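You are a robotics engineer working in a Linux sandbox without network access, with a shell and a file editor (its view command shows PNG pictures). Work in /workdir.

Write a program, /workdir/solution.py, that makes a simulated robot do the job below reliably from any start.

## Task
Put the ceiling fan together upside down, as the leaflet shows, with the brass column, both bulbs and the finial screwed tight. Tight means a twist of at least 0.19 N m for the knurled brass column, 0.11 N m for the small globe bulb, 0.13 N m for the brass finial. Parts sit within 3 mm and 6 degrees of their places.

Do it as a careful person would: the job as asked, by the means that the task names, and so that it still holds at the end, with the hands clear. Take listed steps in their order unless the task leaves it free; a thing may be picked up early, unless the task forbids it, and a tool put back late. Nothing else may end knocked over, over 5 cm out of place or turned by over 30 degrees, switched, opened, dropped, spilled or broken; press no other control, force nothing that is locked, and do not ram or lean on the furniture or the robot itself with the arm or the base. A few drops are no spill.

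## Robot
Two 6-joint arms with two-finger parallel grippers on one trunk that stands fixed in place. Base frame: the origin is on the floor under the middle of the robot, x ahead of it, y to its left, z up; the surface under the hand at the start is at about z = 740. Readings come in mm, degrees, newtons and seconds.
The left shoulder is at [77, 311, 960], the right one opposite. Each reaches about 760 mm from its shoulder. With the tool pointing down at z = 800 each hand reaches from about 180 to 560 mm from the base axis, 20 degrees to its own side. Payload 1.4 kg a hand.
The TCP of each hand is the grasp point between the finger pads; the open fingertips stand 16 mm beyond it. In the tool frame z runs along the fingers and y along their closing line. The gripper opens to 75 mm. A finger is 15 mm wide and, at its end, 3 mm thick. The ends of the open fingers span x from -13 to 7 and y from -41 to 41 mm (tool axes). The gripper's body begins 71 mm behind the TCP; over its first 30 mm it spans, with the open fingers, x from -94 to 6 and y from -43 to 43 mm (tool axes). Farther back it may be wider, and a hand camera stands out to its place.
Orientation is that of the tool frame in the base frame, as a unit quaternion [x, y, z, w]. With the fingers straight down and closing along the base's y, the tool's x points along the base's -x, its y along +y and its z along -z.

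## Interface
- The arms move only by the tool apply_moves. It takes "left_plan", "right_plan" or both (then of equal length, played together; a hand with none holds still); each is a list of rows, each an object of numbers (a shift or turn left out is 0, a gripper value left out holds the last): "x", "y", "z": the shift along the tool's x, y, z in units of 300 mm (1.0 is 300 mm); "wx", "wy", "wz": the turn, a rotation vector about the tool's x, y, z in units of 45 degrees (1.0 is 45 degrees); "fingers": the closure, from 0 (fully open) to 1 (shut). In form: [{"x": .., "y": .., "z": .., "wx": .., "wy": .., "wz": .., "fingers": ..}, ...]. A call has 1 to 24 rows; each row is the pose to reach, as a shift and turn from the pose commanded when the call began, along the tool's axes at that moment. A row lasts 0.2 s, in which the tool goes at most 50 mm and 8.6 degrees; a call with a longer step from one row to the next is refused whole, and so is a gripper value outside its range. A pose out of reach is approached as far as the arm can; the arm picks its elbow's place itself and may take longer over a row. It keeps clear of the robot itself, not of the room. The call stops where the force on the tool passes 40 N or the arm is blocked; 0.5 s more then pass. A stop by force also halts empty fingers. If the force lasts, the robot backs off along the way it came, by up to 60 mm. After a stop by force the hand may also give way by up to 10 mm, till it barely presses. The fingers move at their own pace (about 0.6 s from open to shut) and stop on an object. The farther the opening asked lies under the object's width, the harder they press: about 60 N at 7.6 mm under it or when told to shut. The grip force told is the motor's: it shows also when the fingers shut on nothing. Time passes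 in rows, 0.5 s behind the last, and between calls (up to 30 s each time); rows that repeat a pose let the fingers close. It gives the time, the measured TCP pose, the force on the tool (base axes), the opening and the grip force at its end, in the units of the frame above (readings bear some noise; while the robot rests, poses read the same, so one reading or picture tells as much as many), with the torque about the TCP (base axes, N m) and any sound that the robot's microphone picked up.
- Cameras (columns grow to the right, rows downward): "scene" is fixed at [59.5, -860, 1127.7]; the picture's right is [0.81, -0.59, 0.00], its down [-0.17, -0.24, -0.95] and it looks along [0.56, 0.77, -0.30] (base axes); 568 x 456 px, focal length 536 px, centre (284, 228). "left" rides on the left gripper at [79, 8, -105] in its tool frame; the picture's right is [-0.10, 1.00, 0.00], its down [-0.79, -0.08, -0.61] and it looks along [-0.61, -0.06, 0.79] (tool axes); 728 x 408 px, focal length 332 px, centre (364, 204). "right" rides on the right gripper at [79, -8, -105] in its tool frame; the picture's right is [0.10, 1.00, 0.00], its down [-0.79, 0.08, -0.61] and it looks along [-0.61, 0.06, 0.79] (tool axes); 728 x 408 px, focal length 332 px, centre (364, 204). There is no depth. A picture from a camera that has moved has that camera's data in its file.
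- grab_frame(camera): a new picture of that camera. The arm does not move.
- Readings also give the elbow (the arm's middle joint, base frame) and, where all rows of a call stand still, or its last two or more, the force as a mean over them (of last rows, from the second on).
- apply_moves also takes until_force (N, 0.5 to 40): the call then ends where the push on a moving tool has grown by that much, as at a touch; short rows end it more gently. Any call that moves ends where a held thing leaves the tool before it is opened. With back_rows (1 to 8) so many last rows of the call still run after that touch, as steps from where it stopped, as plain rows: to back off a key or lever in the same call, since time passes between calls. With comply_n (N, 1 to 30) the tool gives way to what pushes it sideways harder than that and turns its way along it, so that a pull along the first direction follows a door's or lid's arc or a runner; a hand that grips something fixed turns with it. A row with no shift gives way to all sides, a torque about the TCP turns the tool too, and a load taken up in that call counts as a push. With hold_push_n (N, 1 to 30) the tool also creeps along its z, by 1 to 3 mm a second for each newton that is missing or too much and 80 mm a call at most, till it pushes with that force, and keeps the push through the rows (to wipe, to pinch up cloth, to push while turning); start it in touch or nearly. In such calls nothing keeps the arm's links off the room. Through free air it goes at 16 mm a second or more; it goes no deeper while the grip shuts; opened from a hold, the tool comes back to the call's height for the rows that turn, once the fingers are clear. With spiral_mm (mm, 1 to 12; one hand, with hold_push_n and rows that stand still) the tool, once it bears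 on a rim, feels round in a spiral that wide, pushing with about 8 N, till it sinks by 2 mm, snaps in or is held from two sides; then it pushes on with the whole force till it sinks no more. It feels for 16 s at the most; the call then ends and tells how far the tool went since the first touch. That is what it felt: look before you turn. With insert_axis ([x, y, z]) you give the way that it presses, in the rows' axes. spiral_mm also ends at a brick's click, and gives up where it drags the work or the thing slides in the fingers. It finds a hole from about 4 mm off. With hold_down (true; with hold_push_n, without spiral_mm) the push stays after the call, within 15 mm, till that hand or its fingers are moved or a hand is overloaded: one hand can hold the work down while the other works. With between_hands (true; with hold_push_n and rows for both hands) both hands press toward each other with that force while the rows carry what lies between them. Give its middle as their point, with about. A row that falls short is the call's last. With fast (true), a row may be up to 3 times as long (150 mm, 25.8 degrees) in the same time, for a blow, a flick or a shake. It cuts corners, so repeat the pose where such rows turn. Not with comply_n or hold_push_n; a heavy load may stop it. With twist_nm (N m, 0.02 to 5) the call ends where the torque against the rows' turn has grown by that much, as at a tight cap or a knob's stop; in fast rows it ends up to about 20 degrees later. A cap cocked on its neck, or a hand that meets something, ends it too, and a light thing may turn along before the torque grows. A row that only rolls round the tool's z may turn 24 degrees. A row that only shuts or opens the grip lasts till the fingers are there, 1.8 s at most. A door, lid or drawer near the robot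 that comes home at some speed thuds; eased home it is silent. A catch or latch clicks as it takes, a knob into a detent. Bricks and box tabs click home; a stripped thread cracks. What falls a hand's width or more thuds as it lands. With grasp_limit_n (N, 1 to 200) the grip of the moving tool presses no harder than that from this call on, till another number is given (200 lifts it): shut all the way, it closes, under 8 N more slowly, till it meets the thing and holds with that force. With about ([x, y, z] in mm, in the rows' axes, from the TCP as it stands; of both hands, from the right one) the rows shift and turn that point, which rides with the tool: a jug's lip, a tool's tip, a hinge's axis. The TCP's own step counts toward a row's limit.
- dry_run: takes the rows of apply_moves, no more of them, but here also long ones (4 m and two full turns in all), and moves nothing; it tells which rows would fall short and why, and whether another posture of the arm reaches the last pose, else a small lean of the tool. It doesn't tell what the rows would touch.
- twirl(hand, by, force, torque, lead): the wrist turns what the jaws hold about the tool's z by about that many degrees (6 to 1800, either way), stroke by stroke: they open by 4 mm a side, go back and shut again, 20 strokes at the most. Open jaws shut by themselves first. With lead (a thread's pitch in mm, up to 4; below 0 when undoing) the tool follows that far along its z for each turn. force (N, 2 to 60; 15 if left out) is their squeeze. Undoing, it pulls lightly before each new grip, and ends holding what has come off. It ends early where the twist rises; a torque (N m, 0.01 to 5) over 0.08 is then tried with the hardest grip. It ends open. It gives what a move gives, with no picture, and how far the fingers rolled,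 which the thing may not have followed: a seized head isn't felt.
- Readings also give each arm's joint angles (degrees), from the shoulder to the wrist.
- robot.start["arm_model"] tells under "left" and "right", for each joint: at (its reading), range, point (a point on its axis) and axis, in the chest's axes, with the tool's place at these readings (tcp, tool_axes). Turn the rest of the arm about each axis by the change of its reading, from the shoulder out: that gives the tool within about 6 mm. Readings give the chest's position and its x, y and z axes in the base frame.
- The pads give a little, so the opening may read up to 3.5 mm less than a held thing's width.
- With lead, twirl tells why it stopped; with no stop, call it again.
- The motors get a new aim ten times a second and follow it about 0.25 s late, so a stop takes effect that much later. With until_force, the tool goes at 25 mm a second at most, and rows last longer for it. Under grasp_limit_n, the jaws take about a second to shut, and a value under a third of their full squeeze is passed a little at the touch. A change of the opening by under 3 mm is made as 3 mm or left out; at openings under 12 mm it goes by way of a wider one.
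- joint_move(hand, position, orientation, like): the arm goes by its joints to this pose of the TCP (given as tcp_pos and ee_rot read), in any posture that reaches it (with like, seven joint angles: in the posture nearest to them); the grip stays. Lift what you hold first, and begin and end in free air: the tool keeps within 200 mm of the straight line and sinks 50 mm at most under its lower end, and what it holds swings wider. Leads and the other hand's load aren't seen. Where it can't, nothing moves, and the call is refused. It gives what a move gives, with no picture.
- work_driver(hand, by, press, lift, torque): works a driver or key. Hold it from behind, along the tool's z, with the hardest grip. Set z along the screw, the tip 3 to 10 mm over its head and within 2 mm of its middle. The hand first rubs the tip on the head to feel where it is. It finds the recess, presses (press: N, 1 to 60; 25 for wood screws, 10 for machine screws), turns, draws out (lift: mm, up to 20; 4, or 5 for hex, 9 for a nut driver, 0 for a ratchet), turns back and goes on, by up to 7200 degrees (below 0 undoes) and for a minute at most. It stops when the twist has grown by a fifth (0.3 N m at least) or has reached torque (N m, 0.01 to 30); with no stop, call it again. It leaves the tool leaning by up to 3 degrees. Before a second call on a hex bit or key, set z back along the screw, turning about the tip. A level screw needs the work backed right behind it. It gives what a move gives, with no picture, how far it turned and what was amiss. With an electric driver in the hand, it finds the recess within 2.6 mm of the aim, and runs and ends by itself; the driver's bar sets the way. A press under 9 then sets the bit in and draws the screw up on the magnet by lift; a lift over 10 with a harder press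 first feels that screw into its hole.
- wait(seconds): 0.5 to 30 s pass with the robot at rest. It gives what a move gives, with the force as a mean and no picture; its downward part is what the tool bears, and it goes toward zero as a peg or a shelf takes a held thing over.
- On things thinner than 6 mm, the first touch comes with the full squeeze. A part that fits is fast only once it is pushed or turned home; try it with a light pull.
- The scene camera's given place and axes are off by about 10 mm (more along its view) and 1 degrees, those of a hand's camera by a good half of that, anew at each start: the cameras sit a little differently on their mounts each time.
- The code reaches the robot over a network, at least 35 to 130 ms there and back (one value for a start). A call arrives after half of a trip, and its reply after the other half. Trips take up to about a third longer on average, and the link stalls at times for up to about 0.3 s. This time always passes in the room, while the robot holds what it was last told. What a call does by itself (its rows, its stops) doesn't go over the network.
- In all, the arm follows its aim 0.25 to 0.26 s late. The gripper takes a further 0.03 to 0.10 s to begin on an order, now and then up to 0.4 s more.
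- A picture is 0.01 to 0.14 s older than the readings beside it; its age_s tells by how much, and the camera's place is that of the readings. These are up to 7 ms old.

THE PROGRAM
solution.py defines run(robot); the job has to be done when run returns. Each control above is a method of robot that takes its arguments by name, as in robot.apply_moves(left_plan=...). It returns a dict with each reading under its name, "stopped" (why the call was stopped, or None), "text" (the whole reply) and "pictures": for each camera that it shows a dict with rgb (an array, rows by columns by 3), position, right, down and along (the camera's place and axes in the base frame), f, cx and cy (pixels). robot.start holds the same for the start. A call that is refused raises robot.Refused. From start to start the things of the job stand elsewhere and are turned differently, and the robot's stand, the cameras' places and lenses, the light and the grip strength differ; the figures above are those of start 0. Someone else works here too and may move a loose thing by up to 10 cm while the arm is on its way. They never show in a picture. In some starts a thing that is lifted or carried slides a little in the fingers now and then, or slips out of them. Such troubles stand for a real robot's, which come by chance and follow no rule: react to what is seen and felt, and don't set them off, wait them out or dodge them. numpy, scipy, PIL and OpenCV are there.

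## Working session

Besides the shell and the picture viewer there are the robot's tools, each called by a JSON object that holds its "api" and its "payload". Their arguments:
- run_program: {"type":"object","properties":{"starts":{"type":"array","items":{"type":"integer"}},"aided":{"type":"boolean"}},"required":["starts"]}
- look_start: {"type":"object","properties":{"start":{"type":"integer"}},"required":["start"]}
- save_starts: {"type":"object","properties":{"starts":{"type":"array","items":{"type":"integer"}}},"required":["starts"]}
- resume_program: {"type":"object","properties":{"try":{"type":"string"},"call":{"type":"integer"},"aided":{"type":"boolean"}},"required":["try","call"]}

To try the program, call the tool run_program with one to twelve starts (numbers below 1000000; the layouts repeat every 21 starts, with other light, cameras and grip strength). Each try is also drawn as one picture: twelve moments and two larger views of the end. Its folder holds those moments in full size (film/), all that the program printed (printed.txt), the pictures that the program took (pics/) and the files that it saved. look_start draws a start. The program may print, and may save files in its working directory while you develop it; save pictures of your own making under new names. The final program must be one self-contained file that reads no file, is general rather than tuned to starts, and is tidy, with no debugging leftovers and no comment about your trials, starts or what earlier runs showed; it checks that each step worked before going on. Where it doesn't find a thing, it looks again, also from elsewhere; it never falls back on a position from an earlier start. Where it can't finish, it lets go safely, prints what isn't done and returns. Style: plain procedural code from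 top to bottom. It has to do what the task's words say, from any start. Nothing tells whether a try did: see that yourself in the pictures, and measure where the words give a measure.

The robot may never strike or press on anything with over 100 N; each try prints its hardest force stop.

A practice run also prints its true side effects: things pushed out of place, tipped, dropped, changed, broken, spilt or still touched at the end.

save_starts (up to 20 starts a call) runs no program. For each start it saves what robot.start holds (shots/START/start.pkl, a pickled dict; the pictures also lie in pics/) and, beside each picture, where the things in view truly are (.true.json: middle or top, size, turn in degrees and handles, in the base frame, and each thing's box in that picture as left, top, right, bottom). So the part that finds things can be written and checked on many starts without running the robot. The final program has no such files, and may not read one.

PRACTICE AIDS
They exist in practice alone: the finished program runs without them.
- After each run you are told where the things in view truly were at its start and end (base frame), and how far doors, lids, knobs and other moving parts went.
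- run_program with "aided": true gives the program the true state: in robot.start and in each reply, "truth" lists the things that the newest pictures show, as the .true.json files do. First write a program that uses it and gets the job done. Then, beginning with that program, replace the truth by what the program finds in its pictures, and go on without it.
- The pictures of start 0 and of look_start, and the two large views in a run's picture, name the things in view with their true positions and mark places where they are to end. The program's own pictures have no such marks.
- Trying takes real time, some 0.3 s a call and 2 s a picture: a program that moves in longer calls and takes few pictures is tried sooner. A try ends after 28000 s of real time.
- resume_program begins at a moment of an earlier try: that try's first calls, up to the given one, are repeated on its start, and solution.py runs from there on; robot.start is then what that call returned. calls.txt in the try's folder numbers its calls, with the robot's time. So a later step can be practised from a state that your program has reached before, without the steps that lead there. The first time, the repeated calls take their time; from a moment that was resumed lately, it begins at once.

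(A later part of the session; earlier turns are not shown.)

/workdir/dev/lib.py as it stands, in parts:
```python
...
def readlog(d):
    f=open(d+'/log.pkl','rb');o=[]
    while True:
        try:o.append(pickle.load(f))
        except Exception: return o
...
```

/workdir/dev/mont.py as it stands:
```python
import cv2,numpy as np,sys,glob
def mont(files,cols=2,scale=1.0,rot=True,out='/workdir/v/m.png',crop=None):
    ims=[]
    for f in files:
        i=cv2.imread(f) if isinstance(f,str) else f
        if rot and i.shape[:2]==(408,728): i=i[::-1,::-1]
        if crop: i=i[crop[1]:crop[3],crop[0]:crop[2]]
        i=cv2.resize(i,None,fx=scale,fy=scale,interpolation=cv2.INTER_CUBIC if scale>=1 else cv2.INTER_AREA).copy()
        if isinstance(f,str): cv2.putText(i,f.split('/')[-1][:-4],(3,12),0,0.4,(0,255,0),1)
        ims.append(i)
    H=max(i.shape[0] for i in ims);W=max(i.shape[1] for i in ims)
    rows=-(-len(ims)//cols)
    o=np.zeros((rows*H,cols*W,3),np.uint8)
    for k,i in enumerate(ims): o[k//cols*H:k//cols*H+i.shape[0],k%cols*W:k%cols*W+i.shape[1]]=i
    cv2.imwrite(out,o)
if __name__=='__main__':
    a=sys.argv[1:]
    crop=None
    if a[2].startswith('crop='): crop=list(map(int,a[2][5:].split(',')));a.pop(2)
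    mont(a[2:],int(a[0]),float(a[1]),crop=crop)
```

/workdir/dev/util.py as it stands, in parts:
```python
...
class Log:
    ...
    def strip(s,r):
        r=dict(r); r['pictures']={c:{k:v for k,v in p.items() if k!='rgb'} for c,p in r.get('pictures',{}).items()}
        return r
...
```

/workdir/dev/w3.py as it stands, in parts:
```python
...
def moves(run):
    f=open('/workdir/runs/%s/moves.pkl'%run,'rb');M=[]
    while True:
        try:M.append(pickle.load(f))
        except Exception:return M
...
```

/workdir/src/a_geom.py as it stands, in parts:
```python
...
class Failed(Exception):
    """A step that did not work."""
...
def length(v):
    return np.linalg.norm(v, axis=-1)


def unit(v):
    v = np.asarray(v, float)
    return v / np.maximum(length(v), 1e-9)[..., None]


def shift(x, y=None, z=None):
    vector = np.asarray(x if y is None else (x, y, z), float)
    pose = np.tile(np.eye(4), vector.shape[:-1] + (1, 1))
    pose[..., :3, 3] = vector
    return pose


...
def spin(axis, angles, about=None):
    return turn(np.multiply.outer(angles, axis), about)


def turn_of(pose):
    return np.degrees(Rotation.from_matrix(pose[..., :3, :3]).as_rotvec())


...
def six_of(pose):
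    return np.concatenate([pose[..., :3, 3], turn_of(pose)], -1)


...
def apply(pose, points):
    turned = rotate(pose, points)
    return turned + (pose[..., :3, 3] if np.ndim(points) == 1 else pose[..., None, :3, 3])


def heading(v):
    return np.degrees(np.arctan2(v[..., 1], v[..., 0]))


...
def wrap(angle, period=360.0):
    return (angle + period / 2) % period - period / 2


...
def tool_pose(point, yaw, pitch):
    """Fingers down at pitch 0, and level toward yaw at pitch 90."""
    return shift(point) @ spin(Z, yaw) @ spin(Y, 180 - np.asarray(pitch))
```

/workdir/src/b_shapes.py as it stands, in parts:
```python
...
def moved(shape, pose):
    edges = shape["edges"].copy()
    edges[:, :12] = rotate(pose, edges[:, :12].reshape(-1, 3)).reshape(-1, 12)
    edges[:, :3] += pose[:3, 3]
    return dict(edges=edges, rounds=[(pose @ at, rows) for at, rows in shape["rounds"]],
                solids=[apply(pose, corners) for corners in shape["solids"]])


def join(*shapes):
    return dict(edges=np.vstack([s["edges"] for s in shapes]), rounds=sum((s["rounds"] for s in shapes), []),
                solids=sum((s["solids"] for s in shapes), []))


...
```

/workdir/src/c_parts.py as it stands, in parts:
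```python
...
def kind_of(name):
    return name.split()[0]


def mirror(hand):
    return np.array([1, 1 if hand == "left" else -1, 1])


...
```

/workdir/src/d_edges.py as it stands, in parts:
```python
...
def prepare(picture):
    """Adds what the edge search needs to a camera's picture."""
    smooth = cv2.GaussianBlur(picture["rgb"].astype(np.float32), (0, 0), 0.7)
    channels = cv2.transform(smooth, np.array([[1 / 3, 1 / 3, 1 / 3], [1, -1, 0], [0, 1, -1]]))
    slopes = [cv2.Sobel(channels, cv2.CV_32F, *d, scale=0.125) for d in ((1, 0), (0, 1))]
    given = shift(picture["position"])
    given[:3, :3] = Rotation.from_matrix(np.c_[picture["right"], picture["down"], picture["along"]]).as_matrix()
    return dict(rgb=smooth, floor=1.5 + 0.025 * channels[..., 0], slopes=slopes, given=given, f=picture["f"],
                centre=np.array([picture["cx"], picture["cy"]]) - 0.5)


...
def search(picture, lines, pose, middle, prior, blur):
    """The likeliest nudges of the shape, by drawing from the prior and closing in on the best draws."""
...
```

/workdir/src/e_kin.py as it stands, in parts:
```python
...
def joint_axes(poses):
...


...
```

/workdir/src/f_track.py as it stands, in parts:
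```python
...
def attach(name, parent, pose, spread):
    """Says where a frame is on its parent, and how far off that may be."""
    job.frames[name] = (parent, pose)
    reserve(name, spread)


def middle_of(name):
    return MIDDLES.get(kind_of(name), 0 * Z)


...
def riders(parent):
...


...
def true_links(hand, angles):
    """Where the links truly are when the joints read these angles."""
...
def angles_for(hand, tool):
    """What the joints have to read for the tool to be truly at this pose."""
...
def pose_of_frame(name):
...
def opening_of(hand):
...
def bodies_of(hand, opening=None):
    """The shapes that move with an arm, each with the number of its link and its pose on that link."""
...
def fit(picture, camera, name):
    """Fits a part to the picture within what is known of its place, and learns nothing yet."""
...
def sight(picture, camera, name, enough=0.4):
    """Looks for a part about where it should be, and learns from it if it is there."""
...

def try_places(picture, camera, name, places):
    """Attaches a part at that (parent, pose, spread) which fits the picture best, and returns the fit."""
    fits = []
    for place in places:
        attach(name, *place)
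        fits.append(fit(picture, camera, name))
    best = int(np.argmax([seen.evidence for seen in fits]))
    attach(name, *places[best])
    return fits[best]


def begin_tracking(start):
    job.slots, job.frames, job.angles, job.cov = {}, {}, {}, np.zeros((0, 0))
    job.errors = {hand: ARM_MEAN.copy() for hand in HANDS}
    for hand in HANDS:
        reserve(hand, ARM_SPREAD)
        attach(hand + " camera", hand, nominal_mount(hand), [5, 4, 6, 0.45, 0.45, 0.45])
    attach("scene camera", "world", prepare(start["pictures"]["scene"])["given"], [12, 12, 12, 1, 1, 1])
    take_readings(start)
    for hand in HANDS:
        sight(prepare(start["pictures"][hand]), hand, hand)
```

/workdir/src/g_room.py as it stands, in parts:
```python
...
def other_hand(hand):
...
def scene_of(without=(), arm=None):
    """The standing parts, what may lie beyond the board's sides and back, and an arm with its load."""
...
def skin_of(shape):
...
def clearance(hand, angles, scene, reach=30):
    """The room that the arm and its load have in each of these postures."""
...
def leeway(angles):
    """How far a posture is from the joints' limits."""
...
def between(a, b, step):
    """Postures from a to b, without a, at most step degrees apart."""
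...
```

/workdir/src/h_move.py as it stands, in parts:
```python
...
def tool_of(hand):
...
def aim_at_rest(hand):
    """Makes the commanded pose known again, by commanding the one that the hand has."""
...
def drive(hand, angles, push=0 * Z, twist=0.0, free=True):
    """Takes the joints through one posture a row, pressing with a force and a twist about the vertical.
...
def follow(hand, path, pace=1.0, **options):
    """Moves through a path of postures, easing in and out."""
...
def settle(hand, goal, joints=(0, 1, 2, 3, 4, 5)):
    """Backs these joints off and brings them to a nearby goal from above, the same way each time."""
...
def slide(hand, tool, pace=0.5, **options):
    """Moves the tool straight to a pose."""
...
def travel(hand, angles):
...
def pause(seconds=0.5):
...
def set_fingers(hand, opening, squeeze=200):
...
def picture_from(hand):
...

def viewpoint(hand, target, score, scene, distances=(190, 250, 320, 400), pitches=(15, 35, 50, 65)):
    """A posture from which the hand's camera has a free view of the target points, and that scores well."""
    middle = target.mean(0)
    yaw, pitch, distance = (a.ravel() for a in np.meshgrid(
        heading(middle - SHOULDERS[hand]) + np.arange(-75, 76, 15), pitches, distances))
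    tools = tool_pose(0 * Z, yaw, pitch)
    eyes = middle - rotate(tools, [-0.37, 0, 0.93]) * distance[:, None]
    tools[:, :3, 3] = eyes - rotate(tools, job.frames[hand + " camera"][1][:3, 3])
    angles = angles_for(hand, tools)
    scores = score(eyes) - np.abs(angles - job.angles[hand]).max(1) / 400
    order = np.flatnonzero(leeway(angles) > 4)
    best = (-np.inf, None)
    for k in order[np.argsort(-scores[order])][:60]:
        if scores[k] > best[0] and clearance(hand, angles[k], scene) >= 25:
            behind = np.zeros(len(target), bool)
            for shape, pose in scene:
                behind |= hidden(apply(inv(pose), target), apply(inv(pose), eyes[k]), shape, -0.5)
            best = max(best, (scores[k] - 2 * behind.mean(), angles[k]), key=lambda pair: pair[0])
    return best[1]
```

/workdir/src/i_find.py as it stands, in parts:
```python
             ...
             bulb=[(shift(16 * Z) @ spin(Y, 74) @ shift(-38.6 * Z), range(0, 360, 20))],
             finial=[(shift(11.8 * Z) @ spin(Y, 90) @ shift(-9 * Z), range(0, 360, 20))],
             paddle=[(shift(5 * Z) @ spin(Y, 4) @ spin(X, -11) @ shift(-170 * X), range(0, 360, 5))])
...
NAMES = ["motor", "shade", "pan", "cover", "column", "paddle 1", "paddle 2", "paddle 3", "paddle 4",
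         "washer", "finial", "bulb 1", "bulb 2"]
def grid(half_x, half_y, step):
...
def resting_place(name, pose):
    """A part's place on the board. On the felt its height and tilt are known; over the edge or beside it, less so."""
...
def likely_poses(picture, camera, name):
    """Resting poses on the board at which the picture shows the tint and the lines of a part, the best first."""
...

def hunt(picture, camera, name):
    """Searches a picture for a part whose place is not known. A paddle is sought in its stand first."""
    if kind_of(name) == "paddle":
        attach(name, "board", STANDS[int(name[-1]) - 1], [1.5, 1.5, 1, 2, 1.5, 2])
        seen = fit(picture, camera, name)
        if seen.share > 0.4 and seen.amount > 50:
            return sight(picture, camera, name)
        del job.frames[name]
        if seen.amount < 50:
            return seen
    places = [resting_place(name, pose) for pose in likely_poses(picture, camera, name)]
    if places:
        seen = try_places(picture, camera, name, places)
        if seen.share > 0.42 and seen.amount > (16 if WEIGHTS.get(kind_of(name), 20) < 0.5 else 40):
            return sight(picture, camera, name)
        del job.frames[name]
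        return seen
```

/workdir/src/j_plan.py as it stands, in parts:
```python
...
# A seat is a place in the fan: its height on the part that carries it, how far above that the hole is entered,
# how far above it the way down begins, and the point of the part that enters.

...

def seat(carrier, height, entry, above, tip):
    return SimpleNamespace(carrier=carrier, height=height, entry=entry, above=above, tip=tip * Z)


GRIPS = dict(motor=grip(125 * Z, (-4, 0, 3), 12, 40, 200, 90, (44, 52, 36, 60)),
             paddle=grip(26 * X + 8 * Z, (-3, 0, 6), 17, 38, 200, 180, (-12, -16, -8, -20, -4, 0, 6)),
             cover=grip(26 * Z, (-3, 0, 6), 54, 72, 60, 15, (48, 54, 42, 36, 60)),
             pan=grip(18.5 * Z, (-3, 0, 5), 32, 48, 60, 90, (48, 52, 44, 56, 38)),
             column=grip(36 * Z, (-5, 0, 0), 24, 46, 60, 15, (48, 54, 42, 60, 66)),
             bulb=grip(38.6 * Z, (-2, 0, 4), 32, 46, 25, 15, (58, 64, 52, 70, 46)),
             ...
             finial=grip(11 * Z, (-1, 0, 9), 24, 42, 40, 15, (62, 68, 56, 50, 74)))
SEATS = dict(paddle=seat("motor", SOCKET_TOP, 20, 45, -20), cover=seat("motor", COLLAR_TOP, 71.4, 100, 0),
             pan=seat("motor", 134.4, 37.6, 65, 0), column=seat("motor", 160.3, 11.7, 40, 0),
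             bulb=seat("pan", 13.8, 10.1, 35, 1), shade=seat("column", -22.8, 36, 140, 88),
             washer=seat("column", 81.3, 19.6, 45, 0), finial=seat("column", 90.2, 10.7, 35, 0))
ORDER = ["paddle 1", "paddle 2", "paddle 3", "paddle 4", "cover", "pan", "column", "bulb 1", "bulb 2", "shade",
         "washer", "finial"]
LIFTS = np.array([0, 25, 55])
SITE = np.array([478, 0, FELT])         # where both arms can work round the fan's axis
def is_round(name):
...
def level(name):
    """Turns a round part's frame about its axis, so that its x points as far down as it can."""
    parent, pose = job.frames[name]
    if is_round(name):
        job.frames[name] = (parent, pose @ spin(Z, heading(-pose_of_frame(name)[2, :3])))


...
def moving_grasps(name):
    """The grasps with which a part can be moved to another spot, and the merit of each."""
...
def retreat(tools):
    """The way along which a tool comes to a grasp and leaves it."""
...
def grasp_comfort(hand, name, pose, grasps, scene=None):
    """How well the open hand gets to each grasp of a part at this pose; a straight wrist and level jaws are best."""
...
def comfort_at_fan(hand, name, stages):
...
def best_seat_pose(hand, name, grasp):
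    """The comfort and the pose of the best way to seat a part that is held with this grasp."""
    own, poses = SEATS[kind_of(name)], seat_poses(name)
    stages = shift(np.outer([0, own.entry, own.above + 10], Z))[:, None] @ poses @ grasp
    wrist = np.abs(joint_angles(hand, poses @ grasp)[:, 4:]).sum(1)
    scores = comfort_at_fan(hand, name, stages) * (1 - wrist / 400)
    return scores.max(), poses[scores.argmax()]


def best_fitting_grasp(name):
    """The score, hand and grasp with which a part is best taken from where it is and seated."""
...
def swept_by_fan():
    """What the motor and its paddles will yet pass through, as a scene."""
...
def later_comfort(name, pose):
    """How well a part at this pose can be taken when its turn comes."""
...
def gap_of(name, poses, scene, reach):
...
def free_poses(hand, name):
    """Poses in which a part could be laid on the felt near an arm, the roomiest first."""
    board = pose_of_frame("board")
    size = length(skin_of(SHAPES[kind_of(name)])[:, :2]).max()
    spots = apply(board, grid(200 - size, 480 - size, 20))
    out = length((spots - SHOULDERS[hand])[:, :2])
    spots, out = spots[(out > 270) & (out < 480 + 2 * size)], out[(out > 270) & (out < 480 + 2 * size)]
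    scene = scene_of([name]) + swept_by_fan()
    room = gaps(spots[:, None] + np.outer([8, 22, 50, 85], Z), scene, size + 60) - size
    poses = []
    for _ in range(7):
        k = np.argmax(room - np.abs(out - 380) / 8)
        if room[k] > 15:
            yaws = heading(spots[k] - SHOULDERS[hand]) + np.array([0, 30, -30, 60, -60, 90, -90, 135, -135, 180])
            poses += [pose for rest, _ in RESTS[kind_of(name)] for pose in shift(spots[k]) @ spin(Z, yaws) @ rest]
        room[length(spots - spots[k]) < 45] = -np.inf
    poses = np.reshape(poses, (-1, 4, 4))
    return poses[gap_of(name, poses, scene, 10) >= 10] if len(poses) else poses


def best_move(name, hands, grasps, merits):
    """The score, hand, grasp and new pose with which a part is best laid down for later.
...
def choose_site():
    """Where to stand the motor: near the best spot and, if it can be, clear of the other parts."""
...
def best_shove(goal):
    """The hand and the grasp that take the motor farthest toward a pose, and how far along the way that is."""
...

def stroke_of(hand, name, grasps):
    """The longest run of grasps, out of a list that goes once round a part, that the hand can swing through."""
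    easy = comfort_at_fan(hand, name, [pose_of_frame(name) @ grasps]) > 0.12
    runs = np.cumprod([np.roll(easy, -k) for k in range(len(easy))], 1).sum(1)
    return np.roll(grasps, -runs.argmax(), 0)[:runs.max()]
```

```bash
cd /workdir; python - <<'EOF'
import re
def sub(f,a,b,n=1):
    s=open(f).read(); assert a in s,(f,a); open(f,'w').write(s.replace(a,b,n))
sub('src/f_track.py','''    attach("scene camera", "world", prepare(start["pictures"]["scene"])["given"], [12, 12, 12, 1, 1, 1])
''','''    attach("board", "world", shift(560, -25, FELT), [45, 45, 0.2, 0.1, 0.1, 2])
''')
sub('src/f_track.py','''def middle_of(name):''','''def loosen(name, spread):
    """Allows for a frame having moved by about so much."""
    slot = job.slots[name]
    job.cov[slot, slot] += np.diag(np.square(spread))


def middle_of(name):''')
sub('src/d_edges.py','''    given = shift(picture["position"])
    given[:3, :3] = Rotation.from_matrix(np.c_[picture["right"], picture["down"], picture["along"]]).as_matrix()
    return dict(rgb=smooth, floor=1.5 + 0.025 * channels[..., 0], slopes=slopes, given=given, f=picture["f"],''','''    return dict(rgb=smooth, floor=1.5 + 0.025 * channels[..., 0], slopes=slopes, f=picture["f"],''')
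sub('src/i_find.py','''finial=[(shift(11.8 * Z)''','''finial=[(np.eye(4), [0]), (shift(11.8 * Z)''')
sub('src/j_plan.py','''def seat(carrier, height, entry, above, tip):
    return SimpleNamespace(carrier=carrier, height=height, entry=entry, above=above, tip=tip * Z)''','''def seat(carrier, height, entry, above, tip, slack):
    return SimpleNamespace(carrier=carrier, height=height, entry=entry, above=above, tip=tip * Z, slack=slack)''')
s=open('src/j_plan.py').read()
a=s.index('SEATS = dict(');b=s.index('ORDER = ')
s=s[:a]+'''SEATS = dict(paddle=seat("motor", SOCKET_TOP + 2, 19, 45, -21, 0.7), cover=seat("motor", COLLAR_TOP, 71.4, 100, 0, 1.5),
             pan=seat("motor", 134.4, 37.6, 65, 0, 0.8), column=seat("motor", 160.3, 11.7, 40, 0, 0.8),
             bulb=seat("pan", 13.8, 10.1, 35, 1, 1), shade=seat("column", -22.8, 36, 140, 88, 0.5),
             washer=seat("column", 81.3, 19.6, 45, 0, 0.7), finial=seat("column", 90.2, 10.7, 35, 0, 0.8))
'''+s[b:]
s=s.replace("# how far above it the way down begins, and the point of the part that enters.","# how far above it the way down begins, the point of the part that enters, and how far off that may be.")
s=s.replace('''    """Turns a round part's frame about its axis, so that its x points as far down as it can."""
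    parent, pose = job.frames[name]
    if is_round(name):
        job.frames[name] = (parent, pose @ spin(Z, heading(-pose_of_frame(name)[2, :3])))''','''    """Turns a round part's frame about its axis, so that its x points down or else ahead."""
    parent, pose = job.frames[name]
    if is_round(name):
        job.frames[name] = (parent, pose @ spin(Z, heading((0.1 * X - Z) @ pose_of_frame(name)[:3, :3])))''')
open('src/j_plan.py','w').write(s)
EOF
cat > src/k_look.py <<'EOF'


# ---------------------------------------------------------------- looking

def look(hand, *names):
    """Learns from a new picture where the fan and these parts are. Returns the fit of the last one."""
    picture = picture_from(hand)
    return [sight(picture, hand, name) for name in ["motor", "board", *job.done, *names]][-1]


def is_loose(name):
    return name in job.frames and job.frames[name][0] == "board"


def forget(name):
    job.last_seen[name] = apply(pose_of_frame(name), middle_of(name))
    del job.frames[name]


def scan(hand, sought=None):
    """Looks in a new picture for every part, and anew for those that have left their places and for the sought one."""
    picture = picture_from(hand)
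    for name in ["motor", "board", *NAMES[1:]]:
        if name not in job.frames:
            hunt(picture, hand, name)
        elif name == sought and is_loose(name):
            seek(picture, hand, name)
        elif name == "board" or job.frames[name][0] not in HANDS:
            seen = sight(picture, hand, name)
            if is_loose(name) and seen.share < 0.25 and seen.amount > plain_amount(name):
                seek(picture, hand, name)


def seek(picture, camera, name):
    """Finds a loose part again, whether or not it has been moved. One that is gone is forgotten."""
    pose = job.frames[name][1]
    if name == "motor":
        kept = job.cov.copy()
        loosen(name, [45, 45, 0, 0, 0, 10])
        if sight(picture, camera, name, 0.5).share < 0.5:
            job.cov = kept
        return
    places = [("board", pose, resting_place(name, pose)[2])]
    seen = try_places(picture, camera, name, places)
    if seen.share < 0.65:
        places += [resting_place(name, other) for other in likely_poses(picture, camera, name)]
        seen = try_places(picture, camera, name, places, favour=0.1)
    if sight(picture, camera, name, 0.35).share < 0.35 and seen.amount > plain_amount(name):
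        job.frames[name] = ("board", pose)
        forget(name)


def park(hand):
    """Takes an arm up beside the body, from where its camera overlooks its side of the board."""
    travel(hand, angles_for(hand, tool_pose(np.array([300, 350, 1020]) * mirror(hand), 0, 10)))


def survey():
    """Looks the board over with both hands."""
    for hand in HANDS:
        for point, yaw, pitch in [((340, 130, 1020), -20, 5), ((500, 230, 1020), -10, 25), ((470, 400, 1000), 10, 20)]:
            travel(hand, angles_for(hand, tool_pose(point * mirror(hand), yaw * mirror(hand)[1], pitch)))
            scan(hand)
        park(hand)
        scan(hand)


def find(name):
    """Looks closely at one patch of the table after another till a part is found."""
    spots = apply(pose_of_frame("board"), grid(190, 540, 95)) + 12 * Z
    while name not in job.frames and len(spots):
        spot = spots[length(spots - job.last_seen.get(name, SITE)).argmin()]
        spots = spots[length(spots - spot) > 100]
        hand = HANDS[int(spot[1] < 0)]
        park(other_hand(hand))
        angles = viewpoint(hand, spot + grid(40, 40, 40), lambda eyes: unit(eyes - spot)[:, 2] - length(eyes - spot) / 500,
                           scene_of(arm=other_hand(hand)), distances=(250, 320, 400), pitches=(0, 15, 35, 50, 65))
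        if angles is not None:
            travel(hand, angles)
            scan(hand)
    if name not in job.frames:
        raise Failed("the %s is nowhere to be seen" % name)


def grips(hand, name):
    return -5 < job.reply[hand + "_opening"] - GRIPS[kind_of(name)].width < 3.5


def check_hold(hand, name):
    """Makes sure that the hand still holds the part, and sees whether it has slid in the fingers."""
    if not grips(hand, name):
        raise Failed("the %s has left the hand" % name)
    picture = picture_from(hand)
    loosen(name, [0.15, 0.05, 0.15, 0.1, 0.2, 0.1])
    hold, kept, seen = job.frames[name][1], job.cov.copy(), fit(picture, hand, name)
    lower_down = shift(-5 * tool_of(hand)[2, :3] * [1, 0, 1]) @ hold
    slid = try_places(picture, hand, name, [(hand, lower_down, [7, 0.7, 7, 2, 7, 2])])
    if slid.evidence < seen.evidence + 0.05 * seen.amount:
        job.frames[name], job.cov = (hand, hold), kept
    for part in [name, "motor", "board", *job.done]:
        sight(picture, hand, part)


def watch(hand, point):
    """Takes a hand to where its camera sees a point from the side, across the other camera's view."""
    across = unit(pose_of_frame(other_hand(hand) + " camera")[:3, 3] - point)

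    def score(eyes):
        rays = unit(eyes - point)
        return -length(eyes - point) / 300 - np.abs(rays @ across) - np.abs(rays[:, 2] - 0.2)

    angles = viewpoint(hand, point + np.vstack([grid(8, 8, 16), 8 * Z, 16 * Z]), score, scene_of(arm=other_hand(hand)))
    if angles is not None:
        travel(hand, angles)
EOF
cat > src/l_hand.py <<'EOF'


# ---------------------------------------------------------------- taking and laying down

def rise(hand, way, least):
    """Moves the hand along a way, by at least so much and on till it has room."""
    angles = angles_for(hand, shift(np.outer(np.arange(10, 141, 10), way)) @ tool_of(hand))
    room = clearance(hand, angles, scene_of(arm=other_hand(hand)), reach=15)
    blocked = (leeway(angles) < -3) | (room < np.maximum.accumulate(room).clip(0, 8) - 3) & (np.maximum.accumulate(room) > 0)
    scores = np.where(np.maximum.accumulate(blocked), -np.inf, room + np.minimum(np.arange(10, 141, 10), least))
    follow(hand, angles[:scores.argmax() + 1], 0.35, free=False)


def leave(hand):
    rise(hand, retreat(tool_of(hand)), 50)


def approach(hand, name, grasp):
    """Brings the open fingers round a part, by way of a close look at it."""
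    park(other_hand(hand))
    set_fingers(hand, GRIPS[kind_of(name)].opening)
    tool = pose_of_frame(name) @ grasp
    way = retreat(tool)
    travel(hand, angles_for(hand, shift(way * LIFTS[-1]) @ tool))
    scan(hand, name)
    if name not in job.frames:
        raise Failed("the %s is not where it was" % name)
    if is_loose(name):
        level(name)
        change = six_of(inv(tool) @ pose_of_frame(name) @ grasp)
        if length(change[:3]) > 15 or length(change[3:]) > 20 or not grasp_comfort(hand, name, pose_of_frame(name), grasp[None])[0]:
            raise Failed("the %s lies otherwise than it seemed" % name)
    slide(hand, shift(way * 18) @ pose_of_frame(name) @ grasp)
    if look(hand, name).share < 0.25 and is_loose(name):
        raise Failed("the %s is not where it was" % name)
    for _ in range(3):
        slide(hand, pose_of_frame(name) @ grasp, 0.3)
        look(hand, name)
        if length((tool_of(hand) - pose_of_frame(name) @ grasp)[:3, 3]) < 2.2:
            break


def close_on(hand, name, squeeze=None):
    """Shuts the fingers on a part and returns its pose in the hand."""
    own = GRIPS[kind_of(name)]
    set_fingers(hand, 0, squeeze or own.squeeze)
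    if not grips(hand, name):
        raise Failed("the fingers did not get the %s" % name)
    hold = inv(tool_of(hand)) @ pose_of_frame(name)
    return shift(-apply(hold, own.point) * Y) @ hold


def take(hand, name, grasp):
    approach(hand, name, grasp)
    attach(name, hand, close_on(hand, name), [1.5, 0.7, 1.5, 2, 3, 2])
    rise(hand, Z, 40)
    check_hold(hand, name)


def posture_for(hand, name, pose):
    """The angles at which the held part has this pose."""
    return angles_for(hand, pose @ inv(job.frames[name][1]))


def carry(hand, name, pose):
    travel(hand, posture_for(hand, name, pose))
    check_hold(hand, name)


def lay_down(hand, name, pose):
    """Lays the held part on the felt. The fingers stay round it till it has come to rest."""
    own = GRIPS[kind_of(name)]
    carry(hand, name, shift(35 * Z) @ pose)
    for height, push in ((6, 0), (-1.5, 1.5)):
        slide(hand, shift(height * Z) @ pose @ inv(job.frames[name][1]), 0.25, push=-push * Z, free=not push)
    laid = shift(((pose_of_frame(name) - pose)[:3, 3]) * [1, 1, 0]) @ pose
    set_fingers(hand, own.width + 4)
    attach(name, *resting_place(name, inv(pose_of_frame("board")) @ laid))
    pause(1)
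    set_fingers(hand, own.opening)
    look(hand, name)
    leave(hand)
    scan(hand, name)


def plan_move(name):
    """The hand, grasp and new pose with which a loose part is best moved."""
    level(name)
    grasps, merit = moving_grasps(name)
    return best_move(name, HANDS, grasps, [merit * grasp_comfort(hand, name, pose_of_frame(name), grasps) for hand in HANDS])[1:]


def move_aside(name):
    hand, grasp, pose = plan_move(name)
    if hand is None:
        raise Failed("the %s is out of reach" % name)
    take(hand, name, grasp)
    lay_down(hand, name, pose)


def shove(goal):
    """Slides and turns the motor to a pose by its spindle."""
    for _ in range(6):
        miss = six_of(inv(goal) @ pose_of_frame("motor"))
        if length(miss[:2]) < 7 and abs(miss[5]) < 4:
            return
        hand, grasp, pose = best_shove(goal)
        if hand is None:
            break
        approach(hand, "motor", grasp)
        hold = close_on(hand, "motor")
        for effort in (1, 1.25, 1.5, 1.8):
            now = tool_of(hand) @ hold
            way = np.r_[(pose - now)[:2, 3], np.radians(turn_of(pose @ inv(now))[2]) * 45]
            if length(way[:2]) < 4 and abs(way[2]) < 2:
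                break
            push = effort * unit(way) * [8, 8, 0.33]
            slide(hand, pose @ inv(hold), 0.35, push=push * [1, 1, 0], twist=push[2], free=False)
        follow(hand, [job.angles[hand]], free=False)
        now = inv(pose_of_frame("board")) @ tool_of(hand) @ hold
        set_fingers(hand, GRIPS["motor"].opening)
        attach("motor", "board", shift(now[:3, 3] * [1, 1, 0]) @ spin(Z, heading(now[:3, 0])), [5, 5, 0.2, 0.1, 0.1, 4])
        look(hand)
        leave(hand)
        scan(hand)
    raise Failed("the motor can't be brought into place")


# ---------------------------------------------------------------- seating a part

def seat_pose(name):
    """The part's seat, turned as the part now is, as far as it may be."""
    carrier, pose = job.seats[name]
    pose = pose_of_frame(carrier) @ pose
    turned = heading((inv(pose) @ pose_of_frame(name))[:3, 0])
    return pose @ spin(Z, turned if is_round(name) else turned - wrap(turned, 180))


def offset(name):
    """Where a part's tip is from its place in the seat, and how the part is turned from that."""
    pose, now, tip = seat_pose(name), pose_of_frame(name), SEATS[kind_of(name)].tip
    return np.r_[apply(now, tip) - apply(pose, tip), turn_of(now @ inv(pose))]


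def tip_rates(hand, name, angles):
    """How the held part's tip moves with each joint, in mm a degree."""
    links = true_links(hand, angles)
    tip = apply(links[6] @ job.frames[name][1], SEATS[kind_of(name)].tip)
    return np.radians(np.cross(joint_axes(links), tip - links[:6, :3, 3])).T


def look_twice(hand, name):
    """Looks at the held part with both cameras."""
    check_hold(hand, name)
    look(other_hand(hand), name)


def hover_posture(hand, name):
    """The posture from which the shoulder alone brings the part down into the mouth of its seat."""
    angles = posture_for(hand, name, shift(SEATS[kind_of(name)].entry * Z) @ seat_pose(name))
    angles[1] += 7 / tip_rates(hand, name, angles)[2, 1]
    return angles


def line_up(hand, name):
    """Brings the part just over the mouth of its seat: first with all joints, then finely with the wrist."""
    own = SEATS[kind_of(name)]
    follow(hand, [hover_posture(hand, name) - [0.6, 0.8, 0.8, 1, 1, 1]], 0.3)
    look_twice(hand, name)
    for _ in range(4):
        goal = hover_posture(hand, name)
        settle(hand, goal)
        errors = job.angles[hand] - goal
        miss = tip_rates(hand, name, goal) @ errors
        if length(miss[:2]) < 2.5 and abs(miss[2]) < 3 and np.abs(errors).max() < 0.7:
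            break
    look_twice(hand, name)
    for _ in range(10):
        rates = tip_rates(hand, name, job.angles[hand])
        trim = np.linalg.solve(rates[:, [1, 3, 4]], own.entry * Z - offset(name)[:3])[1:]
        misses = (rates[:2, 3:5] - np.outer(rates[:2, 1], rates[2, 3:5]) / rates[2, 1]) * trim
        if length(misses.sum(1)) < own.slack:
            break
        settle(hand, job.angles[hand] + np.r_[0, 0, 0, trim, 0], 3 + np.flatnonzero(length(misses.T) > 0.45 * own.slack))


def sink(hand, name, depth):
    """Lowers the held part with the shoulder alone."""
    rows = 3 + int(abs(depth) / 6)
    change = np.eye(6)[1] * -depth / tip_rates(hand, name, job.angles[hand])[2, 1]
    drive(hand, job.angles[hand] + np.outer(np.arange(1, rows + 1) / rows, change), free=False)


def rub(hand, name):
    """Rubs a part that rests on the rim of its seat from side to side, so that it finds its way in."""
    rates = tip_rates(hand, name, job.angles[hand])
    out, sweeps = unit(-rates[:, 3] * [1, 1, 0]), np.arange(1, 19) / 3
    way = np.outer(sweeps / 3, out) + np.outer(1.6 * np.arcsin(np.sin(sweeps * np.pi)), np.cross(Z, out)) - 2.5 * Z
    rows = np.tile(job.angles[hand], (len(way), 1))
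    rows[:, [1, 3, 4]] += np.linalg.solve(rates[:, [1, 3, 4]], way.T).T
    drive(hand, rows, push=-Z, free=False)


def enter(hand, name):
    """Gets the held part into the mouth of its seat."""
    own = SEATS[kind_of(name)]
    enough = own.entry - (0.6 if kind_of(name) in THREADS else 3.5)
    for _ in range(6):
        line_up(hand, name)
        for _ in range(2):
            sink(hand, name, offset(name)[2] - own.entry + 7)
            if not own.entry - 5 < offset(name)[2] < own.entry - 2:
                break
        if offset(name)[2] > enough:
            rub(hand, name)
        look_twice(hand, name)
        if offset(name)[2] < enough and length(offset(name)[:2]) < 2 + 2 * own.slack:
            return
        slide(hand, shift(16 * Z) @ tool_of(hand), 0.3, free=False)
    raise Failed("the %s won't go in" % name)


def lower(hand, name):
    """Lets an entered part down onto its seat, pressing harder where it catches."""
    push = 1
    while push < 9:
        height = offset(name)[2]
        slide(hand, shift(max(height - 20, -2) * Z) @ seat_pose(name) @ inv(job.frames[name][1]), 0.15,
              push=-push * Z, free=False)
        if offset(name)[2] > min(height - 2, 1) and offset(name)[2] < height - 2:
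            continue
        look_twice(hand, name)
        if offset(name)[2] < 1.5:
            return
        push *= 2
    raise Failed("the %s won't go down" % name)


def let_go(hand, name, spread):
    """Opens the fingers from a part that the fan now bears."""
    carrier, pose = job.seats[name]
    height = max(offset(name)[2], 0) if kind_of(name) in THREADS else 0
    pose = shift(height * Z) @ inv(pose_of_frame(carrier)) @ seat_pose(name)
    set_fingers(hand, GRIPS[kind_of(name)].width + 12)
    attach(name, carrier, pose, spread)
    look(hand, name)
EOF
```

```text
(no output)
```

```bash
cd /workdir; cat > dev/sub.py <<'EOF'
def sub(f,a,b,n=1):
    f='/workdir/src/'+f if '/' not in f else f
    s=open(f).read(); assert a in s,(f,a); open(f,'w').write(s.replace(a,b,n))
def cut(f,start,end,new):
    """replace from start up to (not including) end; end None = file end"""
    f='/workdir/src/'+f if '/' not in f else f
    s=open(f).read(); a=s.index(start); b=len(s) if end is None else s.index(end,a+1); open(f,'w').write(s[:a]+new+s[b:])
def func(f,name,new):
    """replace a top-level function"""
    import re
    f='/workdir/src/'+f if '/' not in f else f
    s=open(f).read(); a=s.index('\ndef '+name+'(')+1; m=re.compile(r'\n\n\n(?=\S)').search(s,a); b=m.start()+1 if m else len(s)
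    new=new.strip('\n')
    open(f,'w').write(s[:a]+new+'\n'+s[b:] if new else (s[:a]+s[b+2:] if m else s[:a].rstrip('\n')+'\n'))
EOF
cd dev; python - <<'EOF'
from sub import *
func('l_hand.py','lower','''
def lower(hand, name):
    """Lets an entered part down onto its seat, pressing harder where it catches."""
    push = 1
    while push < 9:
        height = offset(name)[2]
        goal = shift(max(height - 20, -2) * Z) @ seat_pose(name)
        slide(hand, goal @ inv(job.frames[name][1]), 0.15, push=-push * Z, free=False)
        if not 1 < offset(name)[2] < height - 3:
            look_twice(hand, name)
            if offset(name)[2] < 1.5:
                return
            push *= 2
    raise Failed("the %s won't go down" % name)
''')
func('l_hand.py','let_go','''
def let_go(hand, name):
    """Opens the fingers from a part that the fan now bears, and takes the hand away."""
    carrier = job.seats[name][0]
    height = max(offset(name)[2], 0) if kind_of(name) in THREADS else 0
    pose = shift(height * Z) @ inv(pose_of_frame(carrier)) @ seat_pose(name)
    set_fingers(hand, GRIPS[kind_of(name)].width + 12)
    attach(name, carrier, pose, SEATS[kind_of(name)].play)
    look(hand, name)
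    leave(hand)
    seen = look(hand, name)
    if seen.share < 0.25 and seen.amount > plain_amount(name):
        forget(name)
        raise Failed("the %s has not stayed in its seat" % name)
''')
sub('l_hand.py','''    follow(hand, [hover_posture(hand, name) - [0.6, 0.8, 0.8, 1, 1, 1]], 0.3)''','''    slide(hand, true_links(hand, hover_posture(hand, name) - [0.3, 0.6, 0.6, 0.7, 0.6, 0.6])[6], 0.3)''')
sub('j_plan.py','''def seat(carrier, height, entry, above, tip, slack):
    return SimpleNamespace(carrier=carrier, height=height, entry=entry, above=above, tip=tip * Z, slack=slack)''','''def seat(carrier, height, entry, above, tip, slack, play):
    return SimpleNamespace(carrier=carrier, height=height, entry=entry, above=above, tip=tip * Z, slack=slack,
                           play=np.repeat(play, [2, 1, 2, 1]))''')
cut('j_plan.py','SEATS = dict(','ORDER = ','''SEATS = dict(paddle=seat("motor", SOCKET_TOP + 2, 19, 45, -21, 0.7, (3, 3, 2.5, 3)),
             cover=seat("motor", COLLAR_TOP, 71.4, 100, 0, 1.5, (1, 0.4, 0.3, 1)),
             pan=seat("motor", 134.4, 37.6, 65, 0, 0.8, (0.3, 0.4, 0.4, 2)),
             column=seat("motor", 160.3, 11.7, 40, 0, 0.8, (0.4, 1, 0.5, 1)),
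             bulb=seat("pan", 13.8, 10.1, 35, 1, 1, (0.6, 1.5, 1, 1)),
             shade=seat("column", -22.8, 36, 140, 88, 0.5, (0.4, 0.7, 1.5, 1)),
             washer=seat("column", 81.3, 19.6, 45, 0, 0.7, (0.8, 0.7, 1, 1)),
             finial=seat("column", 90.2, 10.7, 35, 0, 0.8, (0.4, 1, 1, 1)))
THREADS = dict(column=(1.5, 0.19), bulb=(1.5, 0.11), finial=(1.5, 0.13))     # pitch (mm), tight twist (N m)
''')
sub('j_plan.py','''    stages = shift(np.outer([0, own.entry, own.above + 10], Z))[:, None] @ poses @ grasp
''','''    moves = shift(np.outer([0, own.entry, own.above + 10], Z))
    if kind_of(name) in THREADS:
        moves[0] = moves[1] @ spin(Z, -70)
    stages = poses @ moves[:, None] @ grasp
''')
sub('j_plan.py','''    size = length(skin_of(SHAPES[kind_of(name)])[:, :2]).max()''','''    size = 45 if kind_of(name) == "paddle" else length(skin_of(SHAPES[kind_of(name)])[:, :2]).max()''')
sub('j_plan.py','''    return poses[gap_of(name, poses, scene, 10) >= 10] if len(poses) else poses''','''    if not len(poses):
        return poses
    on_board = (np.abs(apply(inv(board) @ poses, skin_of(SHAPES[kind_of(name)]))[..., :2]) < [240, 515]).all((1, 2))
    return poses[on_board & (gap_of(name, poses, scene, 10) >= 10)]''')
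func('j_plan.py','stroke_of','''
def best_stroke(name):
    """The hand, and the run of grasps 5 degrees apart and clockwise, that turn a seated part farthest in one go."""
    own, best = GRIPS[kind_of(name)], (0, None, None)
    for hand in HANDS:
        for rank, pitch in enumerate(own.pitches):
            grasps = tool_pose(own.point, -np.arange(0, 360, 5), pitch) @ shift(-own.pad)
            lowest = seat_pose(name) @ grasps
            easy = comfort_at_fan(hand, name, [pose_of_frame(name) @ grasps, lowest]) > 0.12
            runs = np.cumprod([np.roll(easy, -k) for k in range(len(easy))], 1).sum(1)
            best = max(best, (runs.max() * 0.97 ** rank, hand, np.roll(grasps, -runs.argmax(), 0)[:runs.max()]),
                       key=lambda plan: plan[0])
    if best[0] < 4:
        raise Failed("no hand has room to turn the %s" % name)
    return best[1:]
''')
sub('f_track.py','''def try_places(picture, camera, name, places):
    """Attaches a part at that (parent, pose, spread) which fits the picture best, and returns the fit."""''','''def try_places(picture, camera, name, places, favour=0.0):
    """Attaches a part at that (parent, pose, spread) which fits the picture best, and returns the fit.

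    The first place is favoured by a share of its lines.
    """''')
sub('f_track.py','''    best = int(np.argmax([seen.evidence for seen in fits]))''','''    best = int(np.argmax([seen.evidence + favour * seen.amount * (seen is fits[0]) for seen in fits]))''')
sub('i_find.py','''def hunt(picture''','''def plain_amount(name):
    """How much of a part's lines has to be in view to tell whether it is there."""
    return 16 if WEIGHTS.get(kind_of(name), 20) < 0.5 else 40


def hunt(picture''')
sub('i_find.py','''seen.amount > (16 if WEIGHTS.get(kind_of(name), 20) < 0.5 else 40)''','''seen.amount > plain_amount(name)''')
sub('h_move.py','''pitches=(15, 35, 50, 65)):''','''pitches=(35, 50, 65, 80, 95), swept=()):''')
sub('h_move.py','''clearance(hand, angles[k], scene) >= 25''','''clearance(hand, angles[k], [*scene, *swept]) >= 25''')
func('k_look.py','watch','''
def watch(hand, name, pose):
    """Takes a hand to where its camera sees the other one seat a part at this pose, from the side."""
    holder, own = other_hand(hand), SEATS[kind_of(name)]
    mouth = apply(pose, own.tip) + own.entry * Z
    across = unit(pose_of_frame(holder + " camera")[:3, 3] - mouth)
    ways = true_links(holder, posture_for(holder, name, shift(np.outer([0, own.entry], Z)) @ pose))
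    swept = [(shape, links[link] @ at) for links in ways for shape, link, at in bodies_of(holder)]

    def score(eyes):
        rays = unit(eyes - mouth)
        return -length(eyes - mouth) / 300 - np.abs(rays @ across) - np.abs(rays[:, 2] - 0.25)

    angles = viewpoint(hand, mouth + np.vstack([grid(8, 8, 16), 8 * Z, 16 * Z]), score, scene_of(arm=holder), swept=swept)
    if angles is not None:
        travel(hand, angles)
''')
EOF
cd ..; cat > src/m_screw.py <<'EOF'


# ---------------------------------------------------------------- screwing
# The arms can't stand a hand upright over the fan, so a slanting hand swings round the part's axis.

def swing(hand, name, angle, pace, **options):
    """Swings the hand round a part's axis. Tells whether it got to the end."""
    turns = spin(Z, np.linspace(0, angle, int(abs(angle) / 3) + 2)[1:], seat_pose(name)[:3, 3])
    try:
        follow(hand, angles_for(hand, turns @ tool_of(hand)), pace, free=False, **options)
    except Failed:
        return False
    return True


def start_thread(hand, name):
    """Turns an entered part till its thread bites, and tries that with a light pull."""
    park(other_hand(hand))
    turns = spin(Z, -np.arange(5, 180, 5), seat_pose(name)[:3, 3])
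    easy = comfort_at_fan(hand, name, [turns @ tool_of(hand)]) > 0.08
    swing(hand, name, -5 * max(6, np.cumprod(easy).sum()), 0.5, push=-2 * Z)
    angles, height = job.angles[hand], offset(name)[2]
    sink(hand, name, -9)
    check_hold(hand, name)
    if offset(name)[2] > height + 4.5:
        raise Failed("the thread of the %s did not bite" % name)
    follow(hand, [angles], 0.3, free=False)


def twist_of(hand):
    """The twist with which the hand is turning clockwise."""
    return job.reply[hand + "_torque"][2]


def screw_tight(name):
    """Screws a part down, stroke by stroke, till it bears more than the tight twist."""
    pitch, tight = THREADS[kind_of(name)]
    hand, grasps = best_stroke(name)
    approach(hand, name, grasps[len(grasps) // 2])
    for _ in range(70):
        tools = pose_of_frame(name) @ grasps
        here = length((tools - tool_of(hand))[:, :3, 1]).argmin()
        follow(hand, angles_for(hand, tools[here::-1]))
        look(hand, name)
        close_on(hand, name, 20)
        begun = tool_of(hand)
        free = swing(hand, name, -5 * (len(grasps) - 1), 0.8, push=-1.5 * Z, twist_nm=0.12)
        carrier, pose = job.frames[name]
        sunk = -turn_of(tool_of(hand) @ inv(begun))[2] / 360 * pitch
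        job.frames[name] = (carrier, shift(-min(sunk, max(offset(name)[2], 0)) * Z) @ pose)
        loosen(name, [0, 0, 0.25, 0, 0, 0])
        done = (not free or twist_of(hand) > 0.1) and tighten(hand, name, tight)
        set_fingers(hand, GRIPS[kind_of(name)].width + 12)
        look(hand, name)
        if done:
            return leave(hand)
    raise Failed("the %s does not get tight" % name)
EOF
cat > src/z_run.py <<'EOF'


# ---------------------------------------------------------------- the job
# Far sockets are out of reach, so the motor is turned between the paddles. For each paddle in turn:
# how far the motor has been turned by then, and the bearing of its socket.

PADDLE_TURNS = {"paddle 2": (0, -84), "paddle 1": (90, -84), "paddle 4": (78, 84), "paddle 3": (114, -150)}


def clear_hands():
    """Lays down what the hands hold, and takes them out of the way."""
    for hand in HANDS:
        for name in riders(hand):
            if not grips(hand, name):
                forget(name)
                continue
            rise(hand, Z, 20)
            pose = best_move(name, [hand], inv(job.frames[name][1])[None], [np.ones(1)])[3]
            lay_down(hand, name, job.taken_from if pose is None else pose)
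        if job.reply[hand + "_grasp_force"] > 2:
            set_fingers(hand, min(opening_of(hand) + 12, 75))
        if clearance(hand, job.angles[hand], scene_of()) < 12:
            leave(hand)
    for hand in HANDS:
        park(hand)
        scan(hand)


def persist(step, *arguments):
    """Tries a step again and again, clearing the hands in between."""
    for tries_left in range(8, -1, -1):
        try:
            if tries_left < 8:
                clear_hands()
            return step(*arguments)
        except Failed:
            if not tries_left:
                raise


def make_ready(name):
    """Moves a part that is in the fan's way, or that could not be taken once the paddles are on."""
    for _ in range(3):
        find(name)
        level(name)
        in_way = gap_of(name, pose_of_frame(name), swept_by_fan(), 10) < 6
        if not in_way and later_comfort(name, pose_of_frame(name)) >= 0.12:
            return
        hand, grasp, pose = plan_move(name)
        if hand is None or not in_way and later_comfort(name, pose) < 0.12:
            return
        take(hand, name, grasp)
        lay_down(hand, name, pose)


def tidy():
    for name in ORDER[4:]:
        persist(make_ready, name)


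def seats_for(name):
    """The seats that a part may take, on its carrier."""
    own, bearing = SEATS[kind_of(name)], heading(pose_of_frame("motor")[:3, 0])
    pose = shift(own.height * Z)
    if kind_of(name) == "paddle":
        return [pose @ spin(Z, 45 + 90 * round((PADDLE_TURNS[name][1] - bearing - 45) / 90)) @ shift(SOCKET_AT * X)]
    if kind_of(name) == "bulb":
        taken = [job.seats[other][1][1, 3] for other in job.done if kind_of(other) == "bulb"]
        return [pose @ shift(y * Y) for y in (LAMP_AT, -LAMP_AT) if y not in taken]
    return [pose @ spin(Z, -90 * round(bearing / 90))]


def plan_fitting(name):
    """Chooses a seat for a part. Returns the score, the hand and the grasp."""
    level(name)
    plans = []
    for pose in seats_for(name):
        job.seats[name] = (SEATS[kind_of(name)].carrier, pose)
        plans.append((best_fitting_grasp(name), job.seats[name]))
    plan, job.seats[name] = max(plans, key=lambda pair: pair[0][0])
    return plan


def put_in(name):
    """Takes a part, if need be by way of a handier spot, and seats it in the fan."""
    find(name)
    score, hand, grasp = plan_fitting(name)
    if score < 0.02:
        move_aside(name)
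        score, hand, grasp = plan_fitting(name)
    if hand is None:
        raise Failed("no hand can bring the %s to its seat" % name)
    take(hand, name, grasp)
    score, pose = best_seat_pose(hand, name, inv(job.frames[name][1]))
    if not score:
        raise Failed("the %s sits badly in the hand" % name)
    carry(hand, name, shift(SEATS[kind_of(name)].above * Z) @ pose)
    watch(other_hand(hand), name, pose)
    look(other_hand(hand), name)
    enter(hand, name)
    if kind_of(name) in THREADS:
        start_thread(hand, name)
    else:
        lower(hand, name)
    let_go(hand, name)


def fit_paddles():
    choose_site()
    bearing = heading(pose_of_frame("motor")[:3, 0])
    first = bearing + wrap(PADDLE_TURNS["paddle 2"][1] - 45 - bearing, 90)
    for name, (turned, _) in PADDLE_TURNS.items():
        tidy()
        persist(shove, job.site @ spin(Z, first + turned))
        tidy()
        persist(put_in, name)
        job.done.append(name)


def fit_part(name):
    persist(put_in, name)
    if kind_of(name) in THREADS:
        persist(screw_tight, name)
    job.done.append(name)


def begin(robot):
    job.robot, job.done, job.seats, job.last_seen, job.aims = robot, [], {}, {}, {}
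    job.more_lead = {hand: np.zeros((2, 6)) for hand in HANDS}
    begin_tracking(robot.start)
    for hand in HANDS:
        aim_at_rest(hand)


def run(robot):
    begin(robot)
    try:
        persist(survey)
        for name in NAMES:
            persist(find, name)
        fit_paddles()
        for name in ORDER[4:]:
            fit_part(name)
    except Failed as trouble:
        print("Stopped, as %s. Not done: %s." % (trouble, ", ".join(name for name in ORDER if name not in job.done)))
    try:
        persist(clear_hands)
    except Failed as trouble:
        print("The hands are not clear, as %s." % trouble)
EOF
cd dev; python - <<'EOF'
from sub import *
sub('l_hand.py','''    approach(hand, name, grasp)
    attach(name, hand''','''    approach(hand, name, grasp)
    if is_loose(name):
        job.taken_from = pose_of_frame(name)
    attach(name, hand''')
EOF
grep -h -A3 'stroke' ../runs/012_start15/trace.txt | grep ' stroke' | cut -c1-200 | tail -8; python -c "
from lib import *
L=readlog('/workdir/runs/011_start7')
for n,k,r in L:
    if n=='apply_moves' and abs(r['left_torque'][2])+abs(r['right_torque'][2])>.25: print(r['text'][:1500]);break
"; grep -v 'look#' ../runs/011_start7/trace.txt | grep -A1 -B1 '116.7' | cut -c1-200
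```

```text
 269.5  stroke 8 yaw -70.2 of -70.0 [-0.1  1.   6.1  0.3  0.8  0. ] F [ 0.2 -0.4  0.7] M [-0.03 -0.07 -0.02] o 23.4 g 16 []
 271.1 CHECKPOINT stroke8 call 194
 282.9  stroke 9 yaw -70.1 of -70.0 [ 1.5  1.7  6.3  0.6 -0.9  0. ] F [-1.4  0.7 -0.3] M [-0.03 -0.08 -0.02] o 23.4 g 16 []
 284.5 CHECKPOINT stroke9 call 203
 296.0  stroke 10 yaw -70.1 of -70.0 [ 0.5  1.   5.8  0.7 -0.8 -0. ] F [0.3 0.1 0.7] M [-0.01 -0.02  0.02] o 23.4 g 16 []
 297.5 CHECKPOINT stroke10 call 212
 309.7  stroke 11 yaw -70.1 of -70.0 [ 1.1  1.7  5.9  0.7 -1.  -0. ] F [ 0.9 -0.4  2. ] M [ 0.04 -0.07  0.  ] o 23.4 g 16 []
 311.3 CHECKPOINT stroke11 call 221
t: 116.7
left_tcp_pos: [302.3, 330.0, 1021.5]
left_ee_rot: [-0.022, 0.989, -0.007, 0.149]
left_contact_force: [0.3, -0.2, -0.7]
left_torque: [0.0, 0.03, 0.06]
left_opening: 75.1
left_grasp_force: 0.0
left_joint angles: [-8.0, -11.3, 0.0, 104.7, 69.7, 87.3, -5.1]
left_elbow: [28.0, 296.1, 1219.0]
right_tcp_pos: [506.4, -64.9, 867.1]
right_ee_rot: [0.006, 0.942, -0.02, 0.334]
right_contact_force: [-0.7, -1.1, 0.8]
right_torque: [0.19, -0.29, 0.35]
right_opening: 11.8
right_grasp_force: 57.4
right_joint angles: [32.8, 35.0, 0.0, 89.7, 22.2, 112.1, 26.9]
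right_elbow: [203.9, -207.1, 1176.1]
right joints allow a turn about the tool's z of: [90.0, -150.0]
chest position: [-0.1, 0.1, 960.0]
chest axes: [[1.0, 0.0, 0.0], [0.0, 1.0, 0.0], [0.0, 0.0, 1.0]]
 106.8 gripped F [-1.4  0.1 -0.2] M [ 0.1  -0.21 -0.14] o 11.8 g 58
 116.7 shoved [ 3.   0.6  0.3  0.2 -0.9 -0.6] F [-0.7 -1.1  0.8] M [ 0.19 -0.29  0.35] o 11.8 g 57
 121.6 motor [505.99 -62.09 749.08   0.01   0.01 -91.11]
```

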